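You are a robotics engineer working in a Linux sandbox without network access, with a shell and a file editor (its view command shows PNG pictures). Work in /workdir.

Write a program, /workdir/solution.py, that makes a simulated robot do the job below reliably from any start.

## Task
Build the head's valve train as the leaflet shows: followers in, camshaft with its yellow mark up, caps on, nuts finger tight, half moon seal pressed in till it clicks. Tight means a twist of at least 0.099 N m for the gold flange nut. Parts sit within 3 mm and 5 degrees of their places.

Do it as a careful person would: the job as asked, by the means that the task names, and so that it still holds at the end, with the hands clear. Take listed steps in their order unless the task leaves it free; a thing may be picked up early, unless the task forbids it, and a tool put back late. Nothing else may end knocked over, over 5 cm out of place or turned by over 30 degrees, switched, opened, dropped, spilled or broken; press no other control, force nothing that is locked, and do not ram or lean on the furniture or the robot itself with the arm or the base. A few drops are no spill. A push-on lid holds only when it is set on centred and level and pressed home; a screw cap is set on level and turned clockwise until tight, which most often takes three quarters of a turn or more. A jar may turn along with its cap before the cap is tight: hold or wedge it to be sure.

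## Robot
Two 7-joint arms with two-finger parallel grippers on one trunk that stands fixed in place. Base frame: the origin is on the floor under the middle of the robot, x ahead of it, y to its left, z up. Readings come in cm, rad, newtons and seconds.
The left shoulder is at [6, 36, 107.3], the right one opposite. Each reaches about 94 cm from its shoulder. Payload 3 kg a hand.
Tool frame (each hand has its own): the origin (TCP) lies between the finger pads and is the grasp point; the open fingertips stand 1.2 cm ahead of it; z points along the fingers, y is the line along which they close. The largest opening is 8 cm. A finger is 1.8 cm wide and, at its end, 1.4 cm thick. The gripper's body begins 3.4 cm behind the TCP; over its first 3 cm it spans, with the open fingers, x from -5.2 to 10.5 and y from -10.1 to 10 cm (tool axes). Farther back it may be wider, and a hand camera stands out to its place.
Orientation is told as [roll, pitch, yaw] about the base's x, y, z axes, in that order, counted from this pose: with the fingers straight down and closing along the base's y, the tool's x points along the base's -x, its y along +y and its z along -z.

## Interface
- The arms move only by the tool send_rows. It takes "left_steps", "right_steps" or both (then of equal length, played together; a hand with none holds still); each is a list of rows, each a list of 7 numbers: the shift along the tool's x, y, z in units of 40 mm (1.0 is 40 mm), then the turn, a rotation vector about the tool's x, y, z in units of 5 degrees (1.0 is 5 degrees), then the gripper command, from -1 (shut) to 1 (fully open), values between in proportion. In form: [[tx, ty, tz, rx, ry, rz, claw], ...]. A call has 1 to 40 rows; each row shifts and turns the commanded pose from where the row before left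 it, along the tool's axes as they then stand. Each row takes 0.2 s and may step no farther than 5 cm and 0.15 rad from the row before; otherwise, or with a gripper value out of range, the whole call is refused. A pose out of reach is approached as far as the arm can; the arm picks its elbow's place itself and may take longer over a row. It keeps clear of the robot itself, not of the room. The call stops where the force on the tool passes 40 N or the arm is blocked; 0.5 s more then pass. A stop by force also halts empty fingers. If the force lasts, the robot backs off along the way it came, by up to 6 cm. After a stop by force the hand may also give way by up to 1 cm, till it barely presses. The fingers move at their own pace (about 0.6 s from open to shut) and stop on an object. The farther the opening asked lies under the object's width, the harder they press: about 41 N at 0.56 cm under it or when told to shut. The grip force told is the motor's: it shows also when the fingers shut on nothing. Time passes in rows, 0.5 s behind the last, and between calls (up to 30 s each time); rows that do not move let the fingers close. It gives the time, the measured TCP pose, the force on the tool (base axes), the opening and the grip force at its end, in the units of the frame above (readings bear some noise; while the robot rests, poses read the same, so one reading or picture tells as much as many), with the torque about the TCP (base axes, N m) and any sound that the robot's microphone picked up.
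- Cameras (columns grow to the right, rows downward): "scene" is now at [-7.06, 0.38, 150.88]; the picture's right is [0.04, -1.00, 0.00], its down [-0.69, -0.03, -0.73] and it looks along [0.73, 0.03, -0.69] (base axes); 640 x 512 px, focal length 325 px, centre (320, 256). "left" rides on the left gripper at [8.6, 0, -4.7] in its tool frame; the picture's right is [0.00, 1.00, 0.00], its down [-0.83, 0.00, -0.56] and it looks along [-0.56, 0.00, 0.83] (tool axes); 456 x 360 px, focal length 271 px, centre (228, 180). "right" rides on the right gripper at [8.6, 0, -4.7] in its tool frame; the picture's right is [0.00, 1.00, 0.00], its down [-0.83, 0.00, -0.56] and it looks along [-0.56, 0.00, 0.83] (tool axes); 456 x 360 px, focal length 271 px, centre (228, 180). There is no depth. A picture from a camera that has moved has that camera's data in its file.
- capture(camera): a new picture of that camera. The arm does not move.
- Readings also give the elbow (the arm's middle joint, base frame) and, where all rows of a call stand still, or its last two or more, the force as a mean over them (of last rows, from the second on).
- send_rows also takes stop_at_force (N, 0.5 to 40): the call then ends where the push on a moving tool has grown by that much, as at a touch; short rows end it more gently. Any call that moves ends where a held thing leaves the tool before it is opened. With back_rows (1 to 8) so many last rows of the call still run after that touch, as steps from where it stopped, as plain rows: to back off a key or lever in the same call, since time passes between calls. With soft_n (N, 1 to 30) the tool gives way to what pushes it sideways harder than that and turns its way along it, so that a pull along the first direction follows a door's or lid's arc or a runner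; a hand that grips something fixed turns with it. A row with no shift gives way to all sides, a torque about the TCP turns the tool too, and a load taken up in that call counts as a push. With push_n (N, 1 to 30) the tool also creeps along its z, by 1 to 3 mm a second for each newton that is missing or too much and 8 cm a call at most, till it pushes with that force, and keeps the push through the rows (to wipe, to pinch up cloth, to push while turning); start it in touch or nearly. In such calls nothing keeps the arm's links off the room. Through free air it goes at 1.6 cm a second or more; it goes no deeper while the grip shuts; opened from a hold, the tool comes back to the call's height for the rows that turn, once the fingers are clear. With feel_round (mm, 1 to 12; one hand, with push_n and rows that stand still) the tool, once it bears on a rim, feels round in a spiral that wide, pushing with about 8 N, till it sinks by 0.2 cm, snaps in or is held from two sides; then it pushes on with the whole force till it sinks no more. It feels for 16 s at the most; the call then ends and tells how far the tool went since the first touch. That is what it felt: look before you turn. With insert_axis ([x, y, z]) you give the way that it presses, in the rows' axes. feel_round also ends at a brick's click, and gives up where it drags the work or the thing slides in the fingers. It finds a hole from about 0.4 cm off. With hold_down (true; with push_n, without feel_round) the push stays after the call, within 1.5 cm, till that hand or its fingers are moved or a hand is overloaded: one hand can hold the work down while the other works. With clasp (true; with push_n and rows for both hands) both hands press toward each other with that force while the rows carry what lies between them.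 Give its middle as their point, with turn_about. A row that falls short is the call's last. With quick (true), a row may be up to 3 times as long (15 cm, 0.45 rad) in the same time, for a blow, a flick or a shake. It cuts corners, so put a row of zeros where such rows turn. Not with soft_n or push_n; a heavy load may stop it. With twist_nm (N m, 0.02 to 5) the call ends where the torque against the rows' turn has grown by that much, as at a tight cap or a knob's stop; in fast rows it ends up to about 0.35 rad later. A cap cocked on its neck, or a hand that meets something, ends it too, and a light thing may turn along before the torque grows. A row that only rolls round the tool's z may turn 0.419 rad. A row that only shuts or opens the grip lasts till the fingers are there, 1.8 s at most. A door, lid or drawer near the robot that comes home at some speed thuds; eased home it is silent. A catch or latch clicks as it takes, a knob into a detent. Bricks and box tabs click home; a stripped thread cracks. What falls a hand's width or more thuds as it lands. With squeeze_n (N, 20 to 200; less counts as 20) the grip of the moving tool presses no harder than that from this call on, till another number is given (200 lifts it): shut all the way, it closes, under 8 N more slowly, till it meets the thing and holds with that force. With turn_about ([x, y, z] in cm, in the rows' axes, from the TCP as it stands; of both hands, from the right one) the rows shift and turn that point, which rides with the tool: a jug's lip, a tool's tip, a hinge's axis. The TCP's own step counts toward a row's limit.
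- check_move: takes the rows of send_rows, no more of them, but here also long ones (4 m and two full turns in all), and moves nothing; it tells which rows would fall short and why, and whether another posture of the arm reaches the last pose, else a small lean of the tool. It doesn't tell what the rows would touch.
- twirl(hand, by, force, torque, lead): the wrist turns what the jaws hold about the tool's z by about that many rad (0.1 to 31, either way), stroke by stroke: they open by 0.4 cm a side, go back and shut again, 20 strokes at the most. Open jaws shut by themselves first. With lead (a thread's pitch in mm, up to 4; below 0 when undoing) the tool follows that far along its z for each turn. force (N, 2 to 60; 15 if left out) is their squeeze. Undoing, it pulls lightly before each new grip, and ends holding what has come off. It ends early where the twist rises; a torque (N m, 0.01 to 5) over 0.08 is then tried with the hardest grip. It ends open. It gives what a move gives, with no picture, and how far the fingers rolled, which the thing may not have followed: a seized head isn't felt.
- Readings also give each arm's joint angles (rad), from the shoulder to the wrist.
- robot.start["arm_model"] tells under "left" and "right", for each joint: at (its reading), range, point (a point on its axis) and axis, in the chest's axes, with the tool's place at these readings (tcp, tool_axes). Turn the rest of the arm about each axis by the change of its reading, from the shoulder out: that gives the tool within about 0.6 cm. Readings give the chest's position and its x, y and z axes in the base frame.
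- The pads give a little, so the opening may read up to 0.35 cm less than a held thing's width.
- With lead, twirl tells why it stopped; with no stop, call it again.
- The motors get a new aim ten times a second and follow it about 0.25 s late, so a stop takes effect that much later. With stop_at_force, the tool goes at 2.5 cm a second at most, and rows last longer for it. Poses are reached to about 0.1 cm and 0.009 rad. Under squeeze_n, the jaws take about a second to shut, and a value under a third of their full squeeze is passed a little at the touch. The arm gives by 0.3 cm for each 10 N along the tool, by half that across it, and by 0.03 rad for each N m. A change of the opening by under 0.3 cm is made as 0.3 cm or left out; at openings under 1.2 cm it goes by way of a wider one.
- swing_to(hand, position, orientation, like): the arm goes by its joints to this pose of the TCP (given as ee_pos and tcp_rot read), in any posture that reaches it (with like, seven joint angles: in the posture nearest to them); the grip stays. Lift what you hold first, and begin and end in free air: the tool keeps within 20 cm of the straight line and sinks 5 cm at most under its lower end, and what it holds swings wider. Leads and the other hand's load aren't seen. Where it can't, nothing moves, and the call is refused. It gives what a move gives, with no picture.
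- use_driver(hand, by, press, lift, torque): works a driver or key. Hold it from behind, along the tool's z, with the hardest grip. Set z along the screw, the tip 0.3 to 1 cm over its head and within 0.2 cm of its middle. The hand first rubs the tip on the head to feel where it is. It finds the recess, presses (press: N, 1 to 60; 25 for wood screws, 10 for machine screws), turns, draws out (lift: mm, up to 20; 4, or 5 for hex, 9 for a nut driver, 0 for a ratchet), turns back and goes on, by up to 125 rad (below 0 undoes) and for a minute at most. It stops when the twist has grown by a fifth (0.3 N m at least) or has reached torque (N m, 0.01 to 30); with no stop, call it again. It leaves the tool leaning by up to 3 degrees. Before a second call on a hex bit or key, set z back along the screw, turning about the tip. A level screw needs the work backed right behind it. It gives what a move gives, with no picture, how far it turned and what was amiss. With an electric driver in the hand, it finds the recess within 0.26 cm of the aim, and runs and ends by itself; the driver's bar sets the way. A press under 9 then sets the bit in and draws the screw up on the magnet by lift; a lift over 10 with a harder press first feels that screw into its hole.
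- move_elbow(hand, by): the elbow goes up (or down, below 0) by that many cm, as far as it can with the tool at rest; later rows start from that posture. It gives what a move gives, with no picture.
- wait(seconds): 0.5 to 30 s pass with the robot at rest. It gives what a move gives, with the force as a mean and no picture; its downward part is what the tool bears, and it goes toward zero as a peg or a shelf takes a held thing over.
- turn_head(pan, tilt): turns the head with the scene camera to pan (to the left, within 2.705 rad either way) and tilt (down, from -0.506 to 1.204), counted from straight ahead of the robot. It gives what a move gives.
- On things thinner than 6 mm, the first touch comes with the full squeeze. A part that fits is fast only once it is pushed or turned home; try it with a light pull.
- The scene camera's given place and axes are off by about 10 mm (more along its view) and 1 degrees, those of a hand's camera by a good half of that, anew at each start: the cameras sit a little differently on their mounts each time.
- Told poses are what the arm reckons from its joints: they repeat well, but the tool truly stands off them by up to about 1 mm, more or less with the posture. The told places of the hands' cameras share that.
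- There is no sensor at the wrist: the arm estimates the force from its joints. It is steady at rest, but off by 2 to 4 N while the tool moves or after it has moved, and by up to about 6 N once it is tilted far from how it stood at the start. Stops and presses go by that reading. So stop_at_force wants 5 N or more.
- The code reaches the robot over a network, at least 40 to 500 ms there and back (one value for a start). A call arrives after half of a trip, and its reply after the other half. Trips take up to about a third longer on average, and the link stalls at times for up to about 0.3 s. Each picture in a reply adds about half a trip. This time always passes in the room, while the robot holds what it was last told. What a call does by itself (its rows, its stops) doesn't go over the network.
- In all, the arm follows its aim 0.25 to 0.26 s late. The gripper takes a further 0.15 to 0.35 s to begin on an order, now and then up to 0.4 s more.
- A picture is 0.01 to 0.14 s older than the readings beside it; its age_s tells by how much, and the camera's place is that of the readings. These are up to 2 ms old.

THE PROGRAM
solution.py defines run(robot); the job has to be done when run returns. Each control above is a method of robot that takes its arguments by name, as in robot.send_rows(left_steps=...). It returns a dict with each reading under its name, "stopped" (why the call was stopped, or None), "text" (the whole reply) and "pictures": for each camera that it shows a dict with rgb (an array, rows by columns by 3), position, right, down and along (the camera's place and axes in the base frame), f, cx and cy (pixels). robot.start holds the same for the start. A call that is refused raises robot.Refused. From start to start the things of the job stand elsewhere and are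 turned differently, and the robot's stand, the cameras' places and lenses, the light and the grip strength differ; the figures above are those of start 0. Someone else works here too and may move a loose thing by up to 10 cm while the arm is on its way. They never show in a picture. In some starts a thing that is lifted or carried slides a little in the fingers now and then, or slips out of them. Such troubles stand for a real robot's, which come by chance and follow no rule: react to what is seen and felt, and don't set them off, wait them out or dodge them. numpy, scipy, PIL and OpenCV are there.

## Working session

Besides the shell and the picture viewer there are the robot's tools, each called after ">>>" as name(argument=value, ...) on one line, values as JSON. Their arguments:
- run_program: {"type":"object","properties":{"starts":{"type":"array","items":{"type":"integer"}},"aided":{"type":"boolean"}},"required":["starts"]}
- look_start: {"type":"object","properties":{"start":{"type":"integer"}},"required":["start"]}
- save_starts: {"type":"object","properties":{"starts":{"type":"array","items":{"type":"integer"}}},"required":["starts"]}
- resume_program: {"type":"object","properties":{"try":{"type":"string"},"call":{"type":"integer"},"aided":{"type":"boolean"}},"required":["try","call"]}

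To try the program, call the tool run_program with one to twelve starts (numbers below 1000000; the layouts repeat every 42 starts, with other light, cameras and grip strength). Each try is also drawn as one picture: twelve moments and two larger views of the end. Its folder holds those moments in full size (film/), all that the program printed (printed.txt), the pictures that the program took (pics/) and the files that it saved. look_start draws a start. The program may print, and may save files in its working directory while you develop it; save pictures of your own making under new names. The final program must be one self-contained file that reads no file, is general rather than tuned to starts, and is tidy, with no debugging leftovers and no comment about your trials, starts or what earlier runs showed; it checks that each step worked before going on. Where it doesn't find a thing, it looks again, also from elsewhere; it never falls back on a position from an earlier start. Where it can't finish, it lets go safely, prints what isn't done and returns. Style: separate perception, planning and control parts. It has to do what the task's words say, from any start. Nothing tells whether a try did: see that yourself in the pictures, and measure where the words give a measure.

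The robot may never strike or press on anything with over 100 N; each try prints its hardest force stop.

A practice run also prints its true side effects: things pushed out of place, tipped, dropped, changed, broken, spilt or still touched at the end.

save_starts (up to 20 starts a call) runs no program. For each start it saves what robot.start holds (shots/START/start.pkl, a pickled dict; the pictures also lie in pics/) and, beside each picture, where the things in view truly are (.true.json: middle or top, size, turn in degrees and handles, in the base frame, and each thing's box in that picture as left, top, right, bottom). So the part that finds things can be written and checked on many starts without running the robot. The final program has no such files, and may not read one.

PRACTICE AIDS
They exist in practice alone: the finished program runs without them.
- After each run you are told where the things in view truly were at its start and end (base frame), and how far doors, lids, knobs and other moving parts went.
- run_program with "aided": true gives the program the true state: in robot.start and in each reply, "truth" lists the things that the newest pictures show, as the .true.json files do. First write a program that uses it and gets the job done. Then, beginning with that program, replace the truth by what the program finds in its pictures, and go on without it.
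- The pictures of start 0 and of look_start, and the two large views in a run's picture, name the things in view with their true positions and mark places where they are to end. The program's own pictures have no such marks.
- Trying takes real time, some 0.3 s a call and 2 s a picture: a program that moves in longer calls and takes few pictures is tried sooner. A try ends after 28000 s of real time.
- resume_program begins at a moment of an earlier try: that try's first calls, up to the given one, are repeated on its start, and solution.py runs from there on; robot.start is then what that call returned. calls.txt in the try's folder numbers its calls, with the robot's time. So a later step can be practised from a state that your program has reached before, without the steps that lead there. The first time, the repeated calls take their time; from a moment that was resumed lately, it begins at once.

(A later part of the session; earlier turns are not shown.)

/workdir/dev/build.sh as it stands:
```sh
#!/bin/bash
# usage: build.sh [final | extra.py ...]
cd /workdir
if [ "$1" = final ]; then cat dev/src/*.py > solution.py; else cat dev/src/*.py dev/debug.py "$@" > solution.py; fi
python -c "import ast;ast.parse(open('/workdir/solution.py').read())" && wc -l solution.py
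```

```bash
cd /workdir; cat dev/src/g_job.py | tail -n +381
```

```text
        self.part = None
        self.done = []

    def prepare(self):
        bench = self.bench
        bench.find_head()
        for arm in sorted(self.arms, key=lambda arm: arm.parked):
            bench.calibrate(arm)
        with suppress(Trouble, Stuck):
            bench.find_camshaft()
        for kind in (FOLLOWER, NUT, CAP):
            bench.search(kind)
        for *point, distance in ((0, -7, FLOOR_Z, 22), (0, 7, FLOOR_Z, 22), (-15, -1, BENCH_Z + 1, 27), (-17, 17, BENCH_Z, 27)):
            with suppress(Trouble):
                bench.survey(point, distance)

    def plan(self, parts, goal):
        """The small part that gets to the goal most easily, and its next leg."""
        bench, kind = self.bench, parts[0].kind
        upright = [part for part in parts if part.upright]
        options = [(part, plan_direct(self.arms, bench.relief(part), part, goal)) for part in upright]
        if upright and not any(leg and leg.cost < 4 for _, leg in options):
            spots = bench.spots(kind)
            options += [(part, plan_relay(self.arms, bench.relief(part), part, goal, spots)) for part in upright]
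        if not any(leg for _, leg in options):
            spots = bench.spots(kind, rough=True)
            options = [(part, plan_rescue(self.arms, bench.relief(part), part, spots)) for part in parts]
        options = [(part, leg) for part, leg in options if leg]
        if not options:
            self.part = parts[0]
            raise Lost(f"no way to bring the {kind.name} to its place")
        return min(options, key=lambda option: option[1].cost + (0 if option[1].last else 1))

    def grasp(self, part, leg):
        """Closes the fingers on a part; returns its pose in the tool's frame."""
        arm = leg.arm
        arm.opening = leg.grip.opening
        near = leg.take @ shift(z=-2.8) if part.kind is CAMSHAFT else shift(z=1.4) @ leg.take
        self.bench.bring(arm, shift(z=2.1) @ near)
        arm.go(near)
        if arm.touch(leg.take, 9, 0.4) and arm.pose[2, 3] > leg.take[2, 3] + leg.grip.leeway:
            arm.shunned.append(leg.take)
            arm.go(near)
            arm.rise(2)
            raise Lost(f"something is in the way at the {part.kind.name}")
        arm.close(FITS[part.kind].squeeze)
        if not leg.grasps(arm.gap):
            arm.shunned.append(leg.take)
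            self.let_go(arm, part)
            raise Lost(f"the fingers did not get the {part.kind.name} properly")
        off = (inverse(leg.take) @ arm.pose)[:3, 3]
        return shift(-off[0], 0, -off[2]) @ inverse(leg.grip.pose)

    def let_go(self, arm, part):
        arm.open_to(arm.gap + OPEN_TO_LEAVE + 0.1)
        if part.kind is CAMSHAFT:
            arm.go(arm.aim @ shift(z=-2), 1.0)
        arm.rise(4.5)

    def carry(self, hold, place, above):
        """Brings a held part over a place; returns the tool's pose for leaving it there."""
        arm = hold.arm
        if hold.part.kind is CAMSHAFT:
            self.bench.bring(arm, within_reach(arm, shift(z=above + 6) @ place @ inverse(hold.pose)), hold)
            hold.check()
            arm.go(within_reach(arm, shift(z=above + 5.5) @ place @ inverse(hold.pose)))
            arm.touch(shift(z=above + 0.5) @ place @ inverse(hold.pose), 12, 0.5)
        else:
            self.bench.bring(arm, shift(z=above) @ place @ inverse(hold.pose), hold)
        slid = hold.check()
        leave = place @ inverse(hold.pose)
        if slid and np.isinf(strain(arm, self.bench.relief(hold.part), shift(z=0.8) @ leave[None], arm.gap, REACH + 1)[0]):
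            raise Trouble(f"the {hold.part.kind.name} has turned too far in the fingers")
        arm.go(shift(z=above - 0.4) @ leave)
        return leave

    def set_down(self, hold, place):
        """Lowers a held part onto whatever is under this place, and lets go."""
        arm = hold.arm
        leave = self.carry(hold, place, 2.2)
        if not arm.touch(shift(z=-2) @ leave, 6):
            raise Trouble(f"nothing bears the {hold.part.kind.name} there")
        hold.part.pose = arm.pose @ hold.pose
        if hold.part.kind is FOLLOWER and hold.part.upright and arm.pose[2, 3] > leave[2, 3] + 0.2:
            arm.feel_in(3)
            hold.part.pose = arm.pose @ hold.pose
        self.let_go(arm, hold.part)

    def insert(self, hold, place):
        """Lowers a held part into its seat, feeling for the way in if it meets a rim, and lets go."""
        arm, part = hold.arm, hold.part
        fit, relief = FITS[part.kind], self.bench.relief(part)
        for width_mm in (3, 4, 5):
            leave = self.carry(hold, place, fit.meets - fit.let_go + 1.0)
            lower = np.array([shift(z=-depth) @ leave for depth in np.arange(0, fit.let_go - fit.rests + 0.26, 0.05)])
            roomy = np.isfinite(strain(arm, relief, lower, arm.gap + OPEN_TO_LEAVE, REACH + 0.4))
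            arm.touch(lower[max(0, np.cumprod(roomy).sum() - 1)], 12 if part.kind is CAMSHAFT else 6)
            seated, inside = leave[2, 3] - fit.let_go, fit.inside
            if arm.pose[2, 3] - seated > inside:
                rim = min(arm.pose[2, 3] - seated, fit.meets + 0.3)
                inside = max(inside, rim - (fit.meets - fit.inside) - 0.1)
                if arm.feel_in(width_mm) and part.kind is NUT:
                    inside = max(inside, fit.meets)
            if arm.pose[2, 3] - seated < inside:
                part.pose = shift(z=fit.rests - fit.let_go) @ place
                self.let_go(arm, part)
                return
        raise Trouble(f"the {part.kind.name} does not go in")

    def put_back(self, hold, take):
        """Frees the hand of a part that cannot be left where it was meant to go, in the pose in which it took it."""
        for _ in range(2):
            try:
                place = take @ hold.pose
                return self.set_down(hold, shift(*hold.part.centre - hold.part.at(place).centre) @ place)
            except Lost:
                raise
            except Trouble as trouble:
                print(trouble)
        hold.arm.touch(shift(z=BENCH_Z - hold.arm.aim[2, 3]) @ hold.arm.aim, 6, 0.5)
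        self.let_go(hold.arm, hold.part)
        raise Dropped(f"the {hold.part.kind.name} was set down on the way")

    def move(self, part, leg):
        """Takes a part along one leg; if it cannot be left at the end, it is put back."""
        held = self.grasp(part, leg)
        self.bench.taken.append(part.at(part.pose))
        part.cradled = False
        hold = Hold(leg.arm, part, held)
        try:
            leg.arm.go(shift(z=1.6) @ leg.arm.aim, 0.6)
            (self.insert if leg.last else self.set_down)(hold, leg.leave @ inverse(leg.grip.pose))
        except Lost:
            raise
        except Trouble:
            leg.arm.shunned.append(leg.leave)
            self.put_back(hold, leg.take)
            raise

    def feel_seat(self, part):
        """Presses lightly on a part that was let go, and feels whether it has gone down into its seat."""
        top = apply(part.pose, [0, 0, part.shape.height])
        arm, flush = plan_press(self.arms, self.bench.relief(part), [top], range(0, 360, 30))
        above = FITS[part.kind].meets + 1.4
        arm.close(20)
        self.bench.bring(arm, shift(z=above + 0.5) @ flush)
        height = arm.press(flush, (above, -0.7), 7)
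        if height < -0.4:
            raise Lost(f"the {part.kind.name} is not in its seat")
        if height > 0.25:
            part.pose, part.seat = shift(z=height) @ part.pose, None
            raise Trouble(f"the {part.kind.name} has not gone down into its seat")

    def roll_back(self, camshaft, roll):
        """Takes back some of the camshaft's roll where it lies, by its sprocket."""
        leg = plan_roll(self.arms, self.bench.relief(camshaft), camshaft, roll)
        if leg is None:
            raise Trouble("no arm can roll the camshaft")
        self.grasp(camshaft, leg)
        try:
            leg.arm.follow(about_axis(camshaft.pose, leg.take, leg.leave))
        finally:
            self.let_go(leg.arm, camshaft)

    def true_up(self, camshaft):
        """Rolls the camshaft in its bearings till its mark is up; if it is too far round, it has to come out again."""
        camshaft.pose = np.eye(4)
        for _ in range(6):
            view = self.bench.overlook(np.array([0, SPROCKET_Y + 3, 0]), 17)
            seen = align(camshaft, [view], loose_freedoms(0.3, 0.3, 0.5))
            if agreement(seen, view) < 0.6 * LIKENESS[CAMSHAFT] or np.linalg.norm(seen.pose[:3, 3]) > 0.35:
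                raise Lost("the camshaft does not lie in its bearings")
            roll = self.bench.roll(seen.pose, view)
            if abs(roll) < 2:
                return
            if abs(roll) > 2 * MOST_ROLL and not camshaft.fitted:
                camshaft.seat = None
                break
            self.roll_back(camshaft, roll)
        raise Trouble("the camshaft's mark is not up")

    def run_down(self, nut):
        """Grips a nut on its stud by its flats, and winds it down till it is tight.

        If the fingers meet its corners, it stands otherwise than was thought, and the next grip is turned.
        """
        strokes = plan_strokes(self.arms, self.bench.relief(nut), nut.seat[:3, 3], LOWEST_TIPS)
        arm, yaw = strokes.arm, strokes.first - (strokes.first - yaw_of(nut.pose)) % 60
        tool = nut_tool(nut.seat[:3, 3], tips_at(nut), yaw, strokes.pitch)
        arm.opening = NUT_OPENING
        self.bench.bring(arm, shift(z=2) @ tool)
        try:
            arm.go(shift(z=1) @ tool)
            if arm.touch(tool, 9):
                raise Trouble("the fingers do not get round the nut")
            arm.close(FITS[NUT].squeeze)
            if not 1.1 < arm.gap < 1.34:
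                nut.pose = nut.pose @ spin(z=25)
                raise (Lost if arm.gap < 1.0 else Trouble)("the fingers did not get the nut by its flats")
            self.wind(nut, strokes, yaw)
        finally:
            arm.open_to(NUT_OPENING)
            arm.rise(3)
        if nut.over_seat > 0.26:
            raise Trouble("the nut jams before it is down")

    def wind(self, nut, strokes, yaw):
        """Turns a gripped nut clockwise, stroke by stroke, till the fingers slip over its corners twice running.

        The last stroke is slow: only then do the fingers give their full twist, well over what is asked, before they slip.
        """
        def turning(start, end, tips, slowly=False):
            step = 2 if slowly else 7.5 if strokes.pitch else 20
            yaws = np.linspace(start, end, int(np.ceil(abs(end - start) / step - 1e-6)) + 1)
            return [nut_tool(nut.seat[:3, 3], tips, yaw, strokes.pitch) for yaw in yaws]

        arm, last = strokes.arm, strokes.first - strokes.sweep
        flats, slips, back = arm.gap, 0, []
        while slips < 2:
            if nut.over_seat < -0.45:
                raise Trouble("the nut turns and turns without getting tight")
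            pressed = tips_at(nut) - (0.12 if nut.over_seat > 0.51 else 0.03)
            pause, gaps = max(last, yaw - 30), []
            for steps in (back + turning(yaw, pause, pressed, slips > 0),
                          turning(pause, last, pressed, slips > 0)[1:] + turning(last, last, pressed)):
                if arm.play(steps) or arm.gap < 1.0 or arm.off_aim():
                    raise Trouble("the fingers lost the nut")
                gaps.append(arm.gap)
            slips = slips + 1 if max(gaps) > flats + 0.06 else 0
            if not slips:
                nut.pose = nut.pose @ shift(z=NUT_LEAD * (last - yaw) / 360) @ spin(z=last - yaw)
            yaw = strokes.first
            back = [NUT_OPENING] + turning(last, yaw, pressed)[1:] + turning(yaw, yaw, tips_at(nut)) * 2 + [0.0]

    def press_home(self, seal):
        """Presses the seal with the shut fingertips, harder each time, till it clicks."""
        for force, step in ((30, 0.1), (40, 0.2), (40, 0.35), (40, 0.5), (40, 0.5)):
            arm, flush = plan_press(self.arms, self.bench.relief(), [(0, NOTCH_Y + 0.7, 0)], (0, 180))
            arm.close(20)
            self.bench.bring(arm, shift(z=2.5) @ flush)
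            if arm.press(flush, (1.5, -4.5), force, step) < -0.7:
                raise Lost("the seal is not in its notch")
            if any(each.heard_click for each in self.arms):
                arm.rise(4)
                return
        raise Stuck("the seal does not click")

    def candidates(self, kind):
        """The loose parts that may be taken next: first any that has fallen over or lies in the head."""
        bench = self.bench
        for look in (lambda: bench.search(kind), lambda: bench.recover(kind, np.zeros(3)), None):
            parts = [part for part in bench.loose(kind) if part.seat is None]
            if parts:
                return [part for part in parts if part.in_head or not part.upright] or parts
            if look:
                bench.patience = 5
                look()
        raise Stuck(f"no {kind.name} is to be seen")

    def fetch(self, kind, seat):
        """Takes the handiest part of a kind one leg nearer to a seat."""
        bench, goal = self.bench, shift(z=FITS[kind].let_go) @ seat
        self.part, leg = self.plan(self.candidates(kind), goal)
        if not leg.topples:
            bench.measure(self.part, leg)
            _, leg = self.plan([self.part], goal)
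        self.move(self.part, leg)
        if leg.last:
            self.part.seat = seat
        elif leg.topples:
            bench.parts.remove(self.part)
            bench.recover(kind, self.part.centre, [self.part.centre])

    def fetch_camshaft(self, kind, seat):
        """Lays the camshaft in its bearings if its mark is about up; if not, it goes on its rest and is rolled there."""
        bench = self.bench
        if bench.missing(kind):
            return bench.find_camshaft()
        self.part = camshaft = next(part for part in bench.parts if part.kind is kind)
        for _ in range(10):
            roll = bench.measure_camshaft(camshaft)
            if abs(roll) < MOST_ROLL or not bench.on_rest(camshaft):
                break
            self.roll_back(camshaft, roll)
        relief = bench.relief(camshaft)
        if abs(roll) < MOST_ROLL and (leg := plan_direct(self.arms, relief, camshaft, seat)):
            self.move(camshaft, leg)
            camshaft.seat = seat
        elif bench.rest is not None and (leg := plan_to_rest(self.arms, relief, camshaft, bench.rest)):
            self.move(camshaft, leg)
            bench.parts.remove(camshaft)
        else:
            raise Stuck("no way to bring the camshaft to its place")

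    def fit(self, kind, seat):
        """Gets some part of a kind into a seat for good, whatever happens to it on the way."""
        bench = self.bench
        fetch = self.fetch_camshaft if kind is CAMSHAFT else self.fetch
        settle = {CAMSHAFT: self.true_up, NUT: self.run_down, SEAL: self.press_home}.get(kind, self.feel_seat)
        bench.patience = 1
        for arm in self.arms:
            arm.heard_click = False
        for _ in range(self.TRIES):
            try:
                self.part = next((part for part in bench.parts if part.seat is seat), None)
                if self.part is None:
                    fetch(kind, seat)
                else:
                    settle(self.part)
                    self.part.fitted = True
                    return
            except Lost as trouble:
                print(trouble)
                bench.parts.remove(self.part)
                if not isinstance(trouble, Dropped):
                    bench.mistaken.append(self.part)
                if kind is not CAMSHAFT:
                    bench.recover(kind, bench.working_arm.pose[:3, 3], [self.part.centre])
            except Trouble as trouble:
                print(trouble)
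        raise Stuck(f"gave up on a {kind.name}")

    def build(self):
        self.prepare()
        for kind, fit in FITS.items():
            for seat in fit.seats:
                self.fit(kind, seat)
                self.done.append(kind)
            if kind is CAP:
                self.fit(CAMSHAFT, FITS[CAMSHAFT].seats[0])

    def withdraw(self):
        for arm in self.arms:
            with suppress(Trouble):
                self.bench.park(arm)


def run(robot):
    job = Job(robot)
    try:
        job.build()
    except (Stuck, Trouble) as trouble:
        print("stopped:", trouble)
    job.withdraw()
    for kind, fit in FITS.items():
        if job.done.count(kind) < len(fit.seats):
            print(f"not done: {len(fit.seats) - job.done.count(kind)} x {kind.name}")
```

```bash
cd /workdir; cat dev/lib.py dev/resume.py dev/lg.sh dev/ed.py; cat dev/debug.py
```

```text
import sys,glob,pickle,json,os
_src=''.join(open(f).read() for f in sorted(glob.glob('/workdir/dev/src/*.py')))
exec(compile(_src,'/workdir/dev/all.py','exec'))
open('/workdir/dev/all.py','w').write(_src)
np.set_printoptions(precision=3,suppress=True,linewidth=170)
def save(n,im): cv2.imwrite(f"/workdir/view/{n}.png",np.clip(np.ascontiguousarray(im[...,::-1]),0,255).astype(np.uint8) if im.ndim==3 else im)
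def camview(p):
    T=np.eye(4); T[:3,:3]=Rotation.from_matrix(np.stack([p['right'],p['down'],p['along']],1)).as_matrix(); T[:3,3]=p['position']
    return View(p,T,np.eye(4),99)
def overlay(shape,pose,view,size=340,g=.7,text='',draw=True,pad=1.25):
    rows=shape.seen_from(apply(inverse(pose),view.eye)); uv=view.project(apply(pose,rows[:,0]))
    c=(uv.min(0)+uv.max(0))/2; h=min(240,(uv.max(0)-uv.min(0)).max()/2*pad+4); k=size/2/h
    M=np.array([[k,0,size/2-k*c[0]],[0,k,size/2-k*c[1]]])
    im=cv2.warpAffine(view.rgb,M,(size,size),flags=cv2.INTER_CUBIC); im=(255*(np.clip(im,0,255)/255)**g).astype(np.uint8)
    if draw:
        for u in uv*k+M[:,2]: cv2.circle(im,(int(round(u[0])),int(round(u[1]))),1 if size>250 else 0,(255,0,0),-1)
    cv2.putText(im,text,(3,14),0,.45,(0,255,0),1); return im
def grid(ims,cols,n='a'):
    ims=list(ims)
    while len(ims)%cols: ims.append(0*ims[0])
    save(n,np.vstack([np.hstack(ims[i:i+cols]) for i in range(0,len(ims),cols)]))
def load(run):
    import glob as _g
    d=sorted(_g.glob(f'/workdir/runs/{run:03d}_*'))[0] if isinstance(run,int) else '/workdir/runs/'+run
    L=pickle.load(open(d+'/log.pkl','rb')); L['dir']=d
    class _V:
        def __init__(s): s.c={}
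        def __len__(s): return len(L['views'])
        def __getitem__(s,i):
            if i not in s.c:
                r=dict(L['views'][i])
                if 'rgb' not in r: r['rgb']=cv2.imread(f'{d}/v{i}.png')[...,::-1]
                v=View(r,r['tool'],r['mount'],r['gap']); v.rec=r; v.number=i; s.c[i]=v
            return s.c[i]
    L['V']=_V()
    return L
KINDS={k.name:k for k in (FOLLOWER,CAMSHAFT,CAP,NUT,SEAL)}
def tri(*obs):
    A=np.zeros((3,3)); b=np.zeros(3); rays=[]
    for v,u,w in obs:
        d=(v.tool@v.mount)[:3,:3]@np.r_[(np.array([u,w])-v.middle)/v.focal,1]; d/=np.linalg.norm(d); P=np.eye(3)-np.outer(d,d); A+=P; b+=P@v.eye; rays.append((P,v.eye))
    x=np.linalg.solve(A,b); return x.round(2),[round(float(np.linalg.norm(P@(x-e))),2) for P,e in rays]
def restore(run,snap):
    L=load(run); S=L['snaps'][snap]; s=int(run.split('start')[1])%42
    class R: start=pickle.load(open(f'/workdir/shots/{s}/start.pkl','rb'))
    job=Job(R()); b=job.bench; un=lambda l:[Part(KINDS[n],p,cradled=c,fitted=f,seat=None if not k or k[0] is None else FITS[KINDS[n]].seats[k[0]]) for n,p,c,f,*k in l]
    b.parts,b.taken,b.rest=un(S['parts']),un(S['taken']),S['rest']; b.surveys=[(job.arms[L['V'][i].rec['side']=='right'],L['V'][i]) for i in S['surveys'] if i is not None]
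    for a,d in zip(job.arms,S['arms']): a.__dict__.update(d)
    return job,L
def _t(T):
    e=Rotation.from_matrix((T@FINGERS_DOWN)[:3,:3]).as_euler("ZYX",degrees=True); return f"({T[0,3]:.1f} {T[1,3]:.1f} {T[2,3]:.1f}|{e[0]:.0f} {e[1]:.0f} {e[2]:.0f})"
def spotmap(V,relief):
    s=bare_spots(V,relief); im=np.zeros((361,361,3))
    for v in V:
        c,p,sh=v.plan(np.array([0,0,BENCH_Z]),45,4); im[sh]=c[sh]
    im=255*(im/255)**.7
    k=np.round((s[:,:2]+45)*4).astype(int); im[k[:,1],k[:,0]]=im[k[:,1],k[:,0]]*.5+[0,120,0]; return im
"""python dev/resume.py RUN SNAP count [extra.py..] -> builds solution.py that goes on from that snapshot's knowledge"""
exec(open('/workdir/dev/lib.py').read())
import base64,subprocess
L=load(sys.argv[1]); S=dict(L['snaps'][int(sys.argv[2])]); count=int(sys.argv[3])
S['views']=[dict({k:L['views'][i][k] for k in ('f','cx','cy','tool','mount','gap','side')},png=base64.b64encode(open(f"{L['dir']}/v{i}.png",'rb').read()).decode()) for i in S['surveys'] if i is not None]
open('/workdir/dev/x_resume.py','w').write(f'''
import base64 as _b64, json as _js
_S = _js.loads({json.dumps(S,default=lambda a:a.tolist())!r})
_K = {{k.name: k for k in FITS}}
def _build(self):
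    b = self.bench; un = lambda l: [Part(_K[n], np.array(p), cradled=c, fitted=f, seat=None if k is None else FITS[_K[n]].seats[k]) for n, p, c, f, k in l]
    b.parts, b.taken, b.rest = un(_S["parts"]), un(_S["taken"]), np.array(_S["rest"])
    self.done = [_K[n] for n in _S["done"]]
    for a, d in zip(self.arms, _S["arms"]):
        a.origin, a.mount, a.parked = np.array(d["origin"]), np.array(d["mount"]), False
        a.aim, a.opening = a.pose, max(a.gap, 0.0)
    for v in _S["views"]:
        v["rgb"] = cv2.imdecode(np.frombuffer(_b64.b64decode(v["png"]), np.uint8), 1)[..., ::-1]
        b.surveys.append((self.arms[v["side"] == "right"], View(v, np.array(v["tool"]), np.array(v["mount"]), v["gap"])))
    if "_first" in globals(): _first(self)
    for kind, seat in [(k, s) for k, f in FITS.items() for s in f.seats][len(self.done):][:{count}]:
        self.fit(kind, seat); self.done.append(kind)
Job.build = _build
''')
subprocess.run(['/workdir/dev/build.sh','dev/x_resume.py']+sys.argv[4:]); print('snapshot at call',S['call'],S['kind'])
#!/bin/bash
# lg.sh RUN t0 t1 [width]
awk -v a=$2 -v b=$3 '{s=$0; gsub(/[\[\]]/," ",s); split(s,f," "); if (f[1]+0>=a && f[1]+0<=b) print}' /workdir/runs/$1/log.txt | sed 's/  */ /g; s/ q .*//; s/; the commanded pose.*//; s/ cpu .*//; s/follower/F/g; s/camshaft/CS/g; s/\(\.[0-9]\)[0-9]\+\([ |)]\)/\1\2/g; s/-0\.0\([ )]\)/0\1/g; s/\([ (]\)0\.0\([ )]\)/\10\2/g' | grep -v -e '> grasp' -e 'newcomers' | cut -c1-${4:-190}
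import re
def sub(f,a,b):
    import glob
    p=glob.glob('/workdir/dev/src/'+f+'*')[0]; s=open(p).read(); assert s.count(a)==1,(f,s.count(a),a); open(p,'w').write(s.replace(a,b))
def redef(f,name,new,indent=0):
    """replace def/class `name` (at given indent) by new text"""
    import glob
    p=glob.glob('/workdir/dev/src/'+f+'*')[0]; L=open(p).read().split('\n'); pad=' '*indent
    idx=[i for i,l in enumerate(L) if re.match(pad+r'(def|class) '+name+r'\b',l)]; assert len(idx)==1,(name,idx)
    i=idx[0]; j=i+1
    while j<len(L) and (not L[j].strip() or L[j].startswith(pad+' ')): j+=1
    while not L[j-1].strip(): j-=1
    while L[i-1].startswith(pad+'@'): i-=1
    if new: L[i:j]=new.strip('\n').split('\n')
    else:
        while j<len(L) and not L[j].strip(): j+=1
        del L[i:j]
    open(p,'w').write('\n'.join(L))


# ---- DEV WRAPPER (not part of the final file) ----
import pickle as _pk, time as _tm, traceback as _tb
np.set_printoptions(precision=2, suppress=True, linewidth=200)
_LOG = []
_STATE = {"job": None, "ctx": []}
def _now():
    j = _STATE["job"]
    return j.arms[0].readings.get("time", 0) if j else 0
def _say(*a):
    _print(f"[{_now():7.1f}]", "  " * len(_STATE["ctx"]), *a, flush=True, file=_FILE)
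_print, _FILE = print, open("log.txt", "w")
def print(*a):
    _say("PRINT", *a); _print(f"[{_now():.0f}]", *[str(x)[:700] for x in a])
def _p(T):
    e = Rotation.from_matrix(T[:3, :3]).as_euler("ZYX", degrees=True)
    return f"({T[0,3]:.2f} {T[1,3]:.2f} {T[2,3]:.2f} | {e[0]:.1f} {e[1]:.1f} {e[2]:.1f})"
def _t(T):
    return _p(T @ FINGERS_DOWN)
def _fmt(a):
    if isinstance(a, Part): return f"{a.kind.name}{_p(a.pose)}"
    if isinstance(a, Kind): return a.name
    if isinstance(a, Arm): return a.side
    if isinstance(a, Leg): return f"Leg[{a.arm.side} take{_t(a.take)} leave{_t(a.leave)} last={a.last} w={a.grip.width} cost={a.cost:.2f}]"
    if isinstance(a, Hold): return "hold" + _p(a.pose)
    if isinstance(a, str): return a[:20].replace("\n", " ")
    if isinstance(a, View): return f"view{getattr(a,'number','?')}"
    if isinstance(a, np.ndarray) and a.shape == (4, 4): return _p(a)
    if isinstance(a, (list, tuple)): return "[" + ", ".join(_fmt(x) for x in a) + "]"
    if isinstance(a, (float, np.floating)): return f"{a:.3f}"
    return str(a)[:120]
def _trace(cls, name, args=True, result=True):
    f = getattr(cls, name)
    def g(self, *a, **k):
        _say(">", name, " ".join(_fmt(x) for x in a) if args and name not in ("plan", "grasp", "seen") else "") if name not in ("plan", "seen") else None
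        _STATE["ctx"].append(name); c = _tm.process_time()
        try:
            r = f(self, *a, **k)
        finally:
            _STATE["ctx"].pop()
        if result and r is not None: _say("<", name, _fmt(r), f"cpu {_tm.process_time()-c:.1f}")
        return r
    setattr(cls, name, g)
_TRUE = {"cam follower": "follower", "new camshaft": "camshaft", "cam cap": "cap", "gold flange nut": "nut", "half moon seal": "seal"}
def _look(self):
    reply = self.robot.capture(camera=self.side)
    pic = reply["pictures"][self.side]
    v = View(pic, self.pose, self.mount, self.gap); v.number = len(_LOG); v.truth = reply.get("truth")
    j = _STATE["job"]
    cv2.imwrite(f"v{len(_LOG)}.png", np.ascontiguousarray(pic["rgb"][..., ::-1]))
    _LOG.append(dict(f=pic["f"], cx=pic["cx"], cy=pic["cy"], tool=self.pose, mount=self.mount, origin=self.origin,
                     side=self.side, truth=reply.get("truth"), ctx=list(_STATE["ctx"]), time=_now(), gap=self.gap,
                     parts=[(p.kind.name, p.pose.copy(), p.fitted) for p in j.bench.parts], rest=j.bench.rest))
    near = ""
    if v.truth:
        tcp = (self.origin @ self.pose)[:3, 3]
        ts = [t for t in v.truth if t["name"] in _TRUE]
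        if ts:
            t = min(ts, key=lambda t: np.linalg.norm(t["centre"] - tcp))
            if np.linalg.norm(t["centre"] - tcp) < 12:
                near = f"true {_TRUE[t['name']]} head {apply(inverse(self.origin), t['centre'])} tool {apply(inverse(self.origin @ self.pose), t['centre'])} yaw {t.get('yaw')} tilt {t.get('tilt')}"
    _say(f"look {v.number} {self.side} {_t(self.pose)}", near, "q", np.round(self.readings[self.side + "_joint angles"], 1) if not near else "")
    return v
Arm.look = _look
def _link5(self):
    m = self.robot.start["arm_model"][self.side]; J = [dict(point=p, axis=a, at=t) for p, a, t in zip(m["point"], m["axis"], m["at"])]
    q = self.readings[self.side + "_joint angles"]; T = np.eye(4)
    for j, a in list(zip(J, q))[:5]:
        p = np.array(j["point"], float); T = T @ shift(*p) @ spin(*np.degrees(a - j["at"]) * np.array(j["axis"])) @ shift(*-p)
    w = apply(T, J[5]["point"]); ax = T[:3, :3] @ np.array(J[5]["axis"]) * np.sign(J[5]["axis"][1]) * -self.sign
    C = inverse(self.origin) @ shift(*self.readings["chest position"])
    return apply(C, w), C[:3, :3] @ ax
def _rack(self):
    w, ax = _link5(self)
    pts = apply(inverse(RACK_POSE), [w + k * ax for k in (0, 4, 8)])
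    d = np.linalg.norm(np.maximum(np.c_[-1 - pts[:, 0], -1 - pts[:, 1], pts[:, 2] - 16.5], 0), axis=1).min() - 5.5
    if d < 3 and not np.allclose(self.origin, np.eye(4)): _say("RACK", self.side, f"{d:.1f}", "wrist", w, "model", wrist_at(self, self.pose), "left", ax)
_play = Arm.play
def _play2(self, steps, **o):
    _STATE["calls"] = _STATE.get("calls", 0) + (len(steps) + 39) // 40
    try:
        r = _play(self, steps, **o)
    finally:
        R = self.readings; s = self.side
        snd = [l for l in R.get("text", "").split("\n") if any(w in l.lower() for w in ("sound", "hear", "click", "snap", "thud", "crack", "microphone"))]
        _rack(self)
        q = R[s + "_joint angles"]; odd = bool(self.contorted)
        if odd != _STATE.get("odd" + s, False): _STATE["odd" + s] = odd; _say("POSTURE", s, "odd" if odd else "fine", q, _t(self.pose))
        if not R["stopped"] and "push_n" not in o and self.off_aim(): _say("OFF AIM", _t(self.aim), _t(self.pose), R[s + "_joint angles"], R[s + "_ft_force"])
        if o or R["stopped"] or snd or VERBOSE or _STATE["ctx"][-1:] == ["run_down"]:
            _say(f"#{_STATE['calls'] + len(_LOG)}", s, len(steps), {k: v for k, v in o.items() if k != "insert_axis"}, _t(self.pose), "gap", self.gap, "N", R[s + "_finger_force"], "F", R[s + "_ft_force"], *(["T", R[s + "_ft_torque"]] if _STATE["ctx"][-1:] == ["run_down"] else []), "|", (R["stopped"] or "").replace("the force on the tool changed by as much as was asked", "TOUCH").replace("stopped in ", "")[:150], snd or "")
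    return r
Arm.play = _play2
VERBOSE = False
_swing = Arm.swing_home
def _swing2(self):
    q = self.readings[self.side + "_joint angles"]; _STATE["calls"] = _STATE.get("calls", 0) + 1
    _swing(self); _say("SWING", self.side, q, "->", self.readings[self.side + "_joint angles"], self.readings["stopped"])
Arm.swing_home = _swing2
for _c, _ns in [(Bench, "find_camshaft find_head calibrate survey search measure measure_camshaft recover inspect newcomers roll"), (Hold, "seen"), (Arm, "press"), (Job, "plan grasp set_down insert feel_seat true_up roll_back move run_down press_home fit put_back")]:
    for _n in _ns.split():
        if hasattr(_c, _n): _trace(_c, _n)
_likeness = likeness
def likeness(part, views):
    r = _likeness(part, views)
    if (r > 0.7 * LIKENESS[part.kind] or _STATE["ctx"][-1:] in (["measure"], ["measure_camshaft"])) and not _STATE.get("quiet"):
        _say("likeness", _fmt(part), _fmt(views), f"{r:.2f}")
    return r
_clearest = clearest
def clearest(parts, views):
    _STATE["quiet"] = True
    try: return _clearest(parts, views)
    finally: _STATE["quiet"] = False
_mark = mark_angle
def mark_angle(pose, view):
    r = _mark(pose, view)
    if _STATE["ctx"][-1:] == ["true_up"]: _say("mark", _p(pose), r)
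    return r
_solve = Calibration.solve
def _solve2(self):
    _solve(self); _say("calib", len(self.sightings), [len(s[1]) for s in self.sightings], "head", _p(self.head), "mount", _p(inverse(CAMERA_MOUNT) @ self.mount), f"misfit {self.misfit:.3f}")
Calibration.solve = _solve2
_SNAPS = []
_fit = Job.fit
def _pack(p): return (p.kind.name, p.pose.copy(), p.cradled, p.fitted, None if p.seat is None else [s is p.seat for s in FITS[p.kind].seats].index(True))
def _fit2(self, kind, seat):
    b = self.bench; call = _STATE.get("calls", 0) + len(_LOG)
    _SNAPS.append(dict(call=call, kind=kind.name, done=[k.name for k in self.done], parts=[_pack(p) for p in b.parts], taken=[_pack(p) for p in b.taken], rest=b.rest,
                       surveys=[getattr(v, "number", None) for _, v in b.surveys], arms=[dict(origin=a.origin, mount=a.mount, aim=a.aim, opening=a.opening, parked=a.parked) for a in self.arms]))
    _say("SNAP", len(_SNAPS) - 1, "call", call)
    return _fit(self, kind, seat)
Job.fit = _fit2
_init = Job.__init__
def _init2(self, robot):
    _init(self, robot); _STATE["job"] = self
Job.__init__ = _init2
_run = run
def run(robot):
    try:
        _run(robot)
    except Exception:
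        print(_tb.format_exc())
    finally:
        j = _STATE["job"]
        _pk.dump(dict(snaps=_SNAPS, views=_LOG, origins=[a.origin for a in j.arms], mounts=[a.mount for a in j.arms],
                      parts=[(p.kind.name, p.pose, p.fitted) for p in j.bench.parts], rest=j.bench.rest), open("log.pkl", "wb"))
        _say("END cpu", _tm.process_time())
_lift = Arm.lift_elbow
def _lift2(self):
    w0 = _link5(self)[0]; p0 = self.pose; _STATE["calls"] = _STATE.get("calls", 0) + 1
    _lift(self); _say("ELBOW", w0, "->", _link5(self)[0], "tool moved", (self.pose - p0)[:3, 3], self.readings["stopped"])
Arm.lift_elbow = _lift2
_spotc = spot_camshaft
def spot_camshaft(views, near=None):
    r = _spotc(views, near)
    true = [(apply(inverse(_LOG[v.number]["origin"]), t["centre"]), t.get("yaw"), t.get("tilt")) for v in views for t in v.truth or [] if t["name"] == "new camshaft"]
    _say("SPOT", _fmt(views), None if r is None else (_p(r.pose), apply(r.pose, [0, -1.4, 0])), "TRUE", true[:1])
    return r
_spotr = spot_rest
def spot_rest(views, relief):
    r = _spotr(views, relief); _say("REST", None if r is None else _p(r)); return r
```

```bash
cd /workdir; grep -n "PRINT\|< plan\|< inspect\|SNAP" runs/050_start137/log.txt | tail -75 | cut -c1-210 | head -40
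```

```text
681:[ 1103.2]    < plan [nut(-9.97 -22.00 -11.23 | 66.0 0.0 0.0), Leg[right take(-9.97 -22.00 -9.73 | 66.0 -0.0 0.0) leave(-2.40 0.00 4.20 | 60.0 -0.0 0.0) last=True w=1.3 cost=0.05]] cpu 0.0
724:[ 1250.5]  SNAP 12 call 516
726:[ 1250.5]    < plan [nut(-9.74 -26.27 -10.52 | 63.3 0.0 0.0), Leg[right take(-9.74 -26.27 -8.94 | 63.3 -5.0 0.0) leave(2.40 0.00 4.27 | 0.0 -5.0 0.0) last=True w=1.3 cost=0.22]] cpu 0.1
738:[ 1260.0]    < plan [nut(-9.75 -26.52 -11.19 | 58.9 0.0 0.0), Leg[right take(-9.75 -26.52 -9.62 | 58.9 -5.0 0.0) leave(2.40 0.00 4.27 | 0.0 -5.0 0.0) last=True w=1.3 cost=0.29]] cpu 0.0
781:[ 1410.8]  SNAP 13 call 562
783:[ 1410.8]    < plan [nut(-9.51 -30.65 -10.51 | 50.5 0.0 0.0), Leg[right take(-9.51 -30.65 -8.93 | 50.5 -5.0 0.0) leave(-2.40 9.60 4.27 | 60.0 -5.0 0.0) last=True w=1.3 cost=0.12]] cpu 0.1
795:[ 1419.9]    < plan [nut(-9.55 -31.00 -11.20 | 47.6 0.0 0.0), Leg[right take(-9.55 -31.00 -9.63 | 47.6 -5.0 -0.0) leave(-2.40 9.60 4.27 | 60.0 -5.0 0.0) last=True w=1.3 cost=0.20]] cpu 0.0
838:[ 1566.3]  SNAP 14 call 608
840:[ 1566.3]    < plan [nut(-14.40 -22.13 -10.58 | 41.0 0.0 0.0), Leg[right take(-14.40 -22.13 -8.88 | 41.0 15.0 -0.0) leave(2.40 9.60 4.39 | 180.0 15.0 0.0) last=True w=1.3 cost=0.95]] cpu 0.0
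852:[ 1575.6]    < plan [nut(-14.57 -22.21 -11.20 | 64.3 0.0 0.0), Leg[right take(-14.57 -22.21 -9.51 | 64.3 15.0 0.0) leave(2.40 9.60 4.39 | 180.0 15.0 0.0) last=True w=1.3 cost=0.97]] cpu 0.0
862:[ 1586.3]    PRINT the part left the fingers
870:[ 1606.1]      < inspect [0.000, nut(-13.79 -25.65 -11.37 | -65.0 0.0 90.0)] cpu 3.4
894:[ 1648.8]      < inspect [1.202, nut(-14.17 -16.95 -11.39 | 179.4 0.0 90.0)] cpu 4.8
895:[ 1648.8]    < plan [nut(-14.17 -16.95 -11.39 | 179.4 0.0 90.0), Leg[right take(-14.16 -16.40 -10.77 | -0.6 3.0 0.0) leave(-14.51 -22.21 -9.81 | 180.0 -3.0 0.0) last=False w=1.1 cost=14.79]] cpu 2.9
905:[ 1672.2]    PRINT the part left the fingers
913:[ 1706.6]      < inspect [0.000, nut(-12.44 -19.56 -11.36 | 55.0 0.0 0.0)] cpu 4.0
928:[ 1741.7]      < inspect [0.252, nut(-15.67 -10.92 -9.51 | -169.3 3.8 96.6)] cpu 4.3
935:[ 1766.1]      < inspect [0, None] cpu 4.9
948:[ 1796.5]      < inspect [1.068, nut(-12.51 -20.77 -10.64 | 115.1 0.0 90.0)] cpu 5.4
949:[ 1796.5]    < plan [nut(-12.51 -20.77 -10.64 | 115.1 0.0 90.0), Leg[right take(-11.93 -20.71 -9.77 | -64.9 42.0 0.0) leave(-14.09 -22.21 -9.68 | 180.0 -3.0 0.0) last=False w=1.1 cost=17.27]] cpu 3.2
976:[ 1858.9]      < inspect [1.132, nut(-14.32 -21.68 -10.58 | -1.1 0.0 90.0)] cpu 5.9
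977:[ 1858.9]    < plan [nut(-14.32 -21.68 -10.58 | -1.1 0.0 90.0), Leg[right take(-14.32 -22.23 -9.96 | 178.9 -3.0 0.0) leave(-14.56 -22.21 -9.81 | 180.0 -3.0 0.0) last=False w=1.1 cost=14.39]] cpu 3.5
1003:[ 1908.7]      < inspect [0.981, nut(-14.62 -21.70 -10.59 | 0.6 0.0 90.0)] cpu 5.3
1018:[ 1940.0]      < inspect [0.173, nut(-15.09 -10.03 -10.46 | -66.1 -0.0 90.0)] cpu 5.0
1025:[ 1972.3]      < inspect [0.093, nut(-16.14 -8.91 -10.33 | 8.5 0.0 180.0)] cpu 5.0
1037:[ 2031.4]      < inspect [1.005, nut(-14.57 -21.70 -10.57 | -2.7 0.0 90.0)] cpu 5.1
1038:[ 2031.4]    < plan [nut(-14.57 -21.70 -10.57 | -2.7 0.0 90.0), Leg[right take(-14.59 -22.25 -9.96 | 177.3 -3.0 0.0) leave(-14.56 -22.21 -9.81 | 180.0 -3.0 0.0) last=False w=1.1 cost=14.39]] cpu 2.8
1067:[ 2089.2]      < inspect [1.134, nut(-14.59 -21.72 -10.57 | 1.1 0.0 90.0)] cpu 5.2
1068:[ 2089.2]    < plan [nut(-14.59 -21.72 -10.57 | 1.1 0.0 90.0), Leg[right take(-14.57 -22.27 -9.96 | -178.9 -3.0 0.0) leave(-14.56 -22.21 -9.81 | 180.0 -3.0 0.0) last=False w=1.1 cost=14.39]] cpu 3.0
1095:[ 2139.1]      < inspect [1.103, nut(-14.54 -21.65 -10.53 | -1.6 0.0 90.0)] cpu 5.3
1096:[ 2139.1]    < plan [nut(-14.54 -21.65 -10.53 | -1.6 0.0 90.0), Leg[right take(-14.55 -22.20 -9.91 | 178.4 -3.0 0.0) leave(-14.56 -22.21 -9.81 | 180.0 -3.0 0.0) last=False w=1.1 cost=14.39]] cpu 3.1
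1124:[ 2189.7]      < inspect [1.173, nut(-14.58 -21.67 -10.53 | -1.5 0.0 90.0)] cpu 5.3
1125:[ 2189.7]    < plan [nut(-14.58 -21.67 -10.53 | -1.5 0.0 90.0), Leg[right take(-14.59 -22.22 -9.92 | 178.5 -3.0 0.0) leave(-14.56 -22.21 -9.81 | 180.0 -3.0 0.0) last=False w=1.1 cost=14.39]] cpu 3.0
1151:[ 2240.2]      < inspect [1.156, nut(-14.58 -21.66 -10.60 | 0.9 0.0 90.0)] cpu 4.9
1152:[ 2240.2]    < plan [nut(-14.58 -21.66 -10.60 | 0.9 0.0 90.0), Leg[right take(-14.57 -22.21 -9.99 | -179.1 -3.0 0.0) leave(-14.56 -22.21 -9.81 | 180.0 -3.0 0.0) last=False w=1.1 cost=14.38]] cpu 2.9
1178:[ 2289.6]      < inspect [1.150, nut(-14.58 -21.64 -10.55 | -1.7 0.0 90.0)] cpu 5.1
1179:[ 2289.6]    < plan [nut(-14.58 -21.64 -10.55 | -1.7 0.0 90.0), Leg[right take(-14.59 -22.19 -9.94 | 178.3 -3.0 0.0) leave(-14.56 -22.21 -9.81 | 180.0 -3.0 0.0) last=False w=1.1 cost=14.39]] cpu 3.1
1205:[ 2339.2]      < inspect [1.126, nut(-14.63 -21.68 -10.60 | -2.0 0.0 90.0)] cpu 4.9
1206:[ 2339.2]    < plan [nut(-14.63 -21.68 -10.60 | -2.0 0.0 90.0), Leg[right take(-14.65 -22.23 -9.98 | 178.0 -3.0 0.0) leave(-14.56 -22.21 -9.81 | 180.0 -3.0 0.0) last=False w=1.1 cost=14.39]] cpu 2.9
1232:[ 2388.7]      < inspect [1.093, nut(-14.57 -21.58 -10.56 | -1.0 0.0 90.0)] cpu 4.8
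```

```bash
cd /workdir; cat dev/src/b_things.py
```

```text
# The head's frame lies on the camshaft's axis at the middle bearing, with z up,
# y toward the seal's end and x across, away from the robot.
BORES = (-12.3, -6.9, -2.7, 2.7, 6.9, 12.3)
BEARINGS = (0.0, 9.6, -9.6)
STUD_X, STUD_TOP = 2.4, 3.1
WALL_X, NOTCH_Y = 5.85, 15.2
BENCH_Z, FLOOR_Z = -12.05, -2.55
BOLT_HOLES = np.array([[x, y, -2.25] for x in (-4.2, 4.2) for y in (-13.7, -4.8, 4.8, 13.7)])
BOLT_HOLE_RADIUS = 0.46

# Obstacles are blocks of (middle x, middle y, half x, half y, top) in their owner's frame.
HEAD_BLOCKS = (
    [(0, 0, 6.2, 15.4, FLOOR_Z), (0, 0, 7.4, 14, FLOOR_Z)]
    + [(x, y, 1.05, 1.05, z) for x, y, z in BOLT_HOLES]
    + [(side * WALL_X, 0, 0.35, 15.4, 0) for side in (-1, 1)]
    + [(0, side * NOTCH_Y, 6.2, 0.3, 0) for side in (-1, 1)]
    + [(0, side * 12.1, 8.8, 1.8, BENCH_Z + 0.6) for side in (-1, 1)]
    + [(x, y, 0.6, 0.6, BENCH_Z + 1.3) for x in (-7.65, 7.65) for y in (-12.1, 12.1)]
    + [(0, y, 3.35, 0.8, 0) for y in BEARINGS]
    + [(x, y, 0.4, 0.4, STUD_TOP) for x in (-STUD_X, STUD_X) for y in BEARINGS])
LEAFLET_BLOCKS = [(22.7 + step, 0, 10, 22.8, 1.6 * step - 2.9) for step in range(18)]
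RACK_POSE, RACK_BLOCKS = shift(-4.4, 36.8) @ spin(z=8), [(37, 16.5, 38, 17.5, 16.5)]
IGNITION_BLOCKS = [(0, -73, 25, 20, 5), (35, -65, 20, 20, 18), (-17.2, -43, 1.5, 6.5, -7.5), (13.5, -43, 1.5, 6.5, -7.5)]
FIXED_BLOCKS = HEAD_BLOCKS + LEAFLET_BLOCKS + IGNITION_BLOCKS
REST_Z, REST_PLATE, PLATE_SIZE, PLATE_MIDDLE = -7.8, -3.3, (5.2, 26.3), 0.75
REST_BLOCKS = [(0, PLATE_MIDDLE, 2.8, 13.5, REST_PLATE), (0, 9.6, 1.6, 1, -0.3), (0, -9.6, 1.6, 1, -0.3)]

SPROCKET_Y, MARK_RADIUS = -16.45, 3.6

# Each journal and the lobes beside it show as three bright bands on the dark shaft: rows of y and radius.
BANDS = np.array([(y + step, radius) for y in BEARINGS for step, radius in (
    (-4.1, 1.1), (-2.7, 1.7), (-1.45, 1.5), (0, 1.3), (1.45, 1.5), (2.7, 1.7), (4.1, 1.1))])


@dataclass(eq=False)
class Kind:
    """A sort of part. Its frame has the axes of the head's when it is built in.

    It looks the same after a turn by symmetry about its z. Fallen, it lies with one of the tilts about its x.
    """

    name: str
    shape: Shape
    symmetry: int
    tilts: tuple = (0, 90, 180)


def follower_shape():
    return Shape([Prism(arc(1.48), 0, 2.55)], [dark_disc([0, 0, 2.6], 1.215, 48)])


def camshaft_shape():
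    stretches = [(1.1, SPROCKET_Y, 14.0), (3.1, SPROCKET_Y - 0.35, SPROCKET_Y + 0.35)]
    stretches += [(1.2, y - 0.9, y + 0.9) for y in BEARINGS]
    stretches += [(1.6, y - 0.7, y + 0.7) for y in BORES]
    stretches += [(1.55, y - 0.15, y + 0.15) for y in (-8.45, -10.75)]
    return Shape([Prism(arc(radius), low, high, "zxy") for radius, low, high in stretches], spacing=0.4)


def cap_shape():
    back = [(3.35, 0), (3.35, 1.9), (1.7, 2), (0.8, 2.12), (-0.8, 2.12), (-1.7, 2), (-3.35, 1.9), (-3.35, 0)]
    body = Prism(np.vstack([back, arc(1.2, 180, 0, 12)]), -0.8, 0.8, "xzy")
    return Shape([body], [dark_disc([x, 0, z], 0.42) for x in (-STUD_X, STUD_X) for z in (0, 2)])


def nut_shape():
    prisms = [Prism(arc(0.75, count=6), 0.15, 1.05), Prism(arc(0.78), 0, 0.15)]
    return Shape(prisms, [dark_disc([0, 0, z], 0.38) for z in (0, 1.1)], spacing=0.12)


def seal_shape(cradled=False):
    layers = [(1.67, -0.66, -0.35), (1.4, -0.55, 0.55), (1.67, 0.35, 0.66)]
    prisms = [Prism(arc(radius, 180, 360, 13), low, high, "xzy") for radius, low, high in layers]
    if cradled:
        block = [(-2.42, -0.84), (-2.42, -1.75), (2.42, -1.75), (2.42, -0.84)]
        prisms.append(Prism(np.vstack([block, arc(1.67, 330, 210, 9)]), -0.7, 0.7, "xzy"))
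    shape = Shape(prisms, spacing=0.15)
    flush = np.all(np.abs(shape.points) < [1.38, 0.6, 0.01], 1) | (np.abs(np.abs(shape.points[:, 1]) - 0.55) < 1e-6)
    shape.rows = shape.rows[~flush]
    return shape


FOLLOWER = Kind("follower", follower_shape(), 10, (0, 25, 48, 70, 90, 110, 132, 155, 180))
CAMSHAFT = Kind("camshaft", camshaft_shape(), 360)
CAP = Kind("cap", cap_shape(), 180)
NUT = Kind("nut", nut_shape(), 60)
SEAL = Kind("seal", seal_shape(), 180)
CRADLED_SEAL = seal_shape(cradled=True)


@dataclass(eq=False)
class Part:
    """One part. It has a seat once it is in one, and is fitted when that has been checked."""

    kind: Kind
    pose: np.ndarray
    cradled: bool = False
    seat: np.ndarray = None
    fitted: bool = False

    @property
    def shape(self):
        return CRADLED_SEAL if self.cradled else self.kind.shape

    @property
    def centre(self):
        return apply(self.pose, self.shape.centre)

    @property
    def foot(self):
        return apply(self.pose, self.shape.points)[:, 2].min()

    @property
    def core(self):
        """Points well inside the part."""
        return apply(self.pose, self.shape.centre + 0.7 * (self.shape.points[::5] - self.shape.centre))

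    @property
    def upright(self):
        return self.kind is CAMSHAFT or self.pose[2, 2] > cos(12)

    @property
    def over_seat(self):
        return self.pose[2, 3] - self.seat[2, 3]

    @property
    def in_head(self):
        return np.all(np.abs(self.centre[:2]) < [7, 16]) and self.centre[2] > FLOOR_Z - 2

    @property
    def in_wall(self):
        """Whether the part would pass through one of the head's walls."""
        x, y, z = np.abs(apply(self.pose, self.shape.points) - [0, 0, FLOOR_Z / 2]).T
        return np.any((np.abs(np.maximum(x - WALL_X, y - NOTCH_Y)) < 0.13) & (x > 2) & (z < 0.85))

    def at(self, pose):
        return replace(self, pose=pose)

    def overlaps(self, other):
        if np.linalg.norm(self.centre - other.centre) > self.shape.radius + other.shape.radius:
            return False
        core = apply(inverse(other.pose), self.core)
        return np.any([prism.contains(core) for prism in other.shape.prisms], 0).mean() > 0.1

    def resting(self, x, y, level, yaw=0.0):
        """The part turned by a yaw and set on a level surface with its middle over x, y."""
        turned = self.at(spin(z=yaw) @ self.pose)
        return self.at(shift(x - turned.centre[0], y - turned.centre[1], level - turned.foot) @ turned.pose)


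def box_points(x, y, z, spacing=0.9):
    """Points on the faces of a box that is given by its three spans."""
    ticks = [np.linspace(low, high, int(np.ceil(abs(high - low) / spacing)) + 1) for low, high in (x, y, z)]
    points = np.stack(np.meshgrid(*ticks), -1).reshape(-1, 3)
    return points[np.any((points == [x[0], y[0], z[0]]) | (points == [x[1], y[1], z[1]]), 1)]


# The hand in its tool frame: body, rear tab, camera and wrist.
CAMERA_MOUNT = shift(8.6, 0, -4.7) @ spin(y=-34.17) @ spin(z=90)
HAND_BODY = np.vstack([
    box_points((-1.95, 1.95), (-10.1, 10.1), (-7, -3.4), 1.0),
    box_points((-3.1, 3.1), (-10.1, 10.1), (-11, -7), 2.1),
    box_points((-5.2, -3.1), (-1.8, 1.8), (-7, -4.5)),
    box_points((2, 9.5), (-1.8, 1.8), (-6, -4.7)),
    box_points((9.5, 10.8), (-1.8, 1.8), (-8, -6)),
    box_points((-4.8, 4.8), (-9.5, 9.5), (-15, -11), 2.4),
    box_points((-4.8, 4.8), (-4.8, 4.8), (-28, -15), 2.4)])
WRIST_BACK, WRIST_OFFSET, WRIST_RADIUS = 20.7, 8.8, 5.5

# The forearm's end round the wrist, with x away from the shoulder and y toward the other arm.
FOREARM_END = box_points((-14, 6), (-6, 14), (-6, 6), 3.4)


def finger_points(opening):
    finger = np.vstack([box_points((-0.9, 0.9), (0, 1.4), (-0.6, 1.2)),
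                        box_points((-1.1, 1.1), (0, 2.0), (-1.8, -0.9)),
                        box_points((-1.1, 1.1), (0, 2.7), (-3.4, -2.2))]) + [0, opening / 2, 0]
    return np.vstack([finger, finger * [1, -1, 1]])
```

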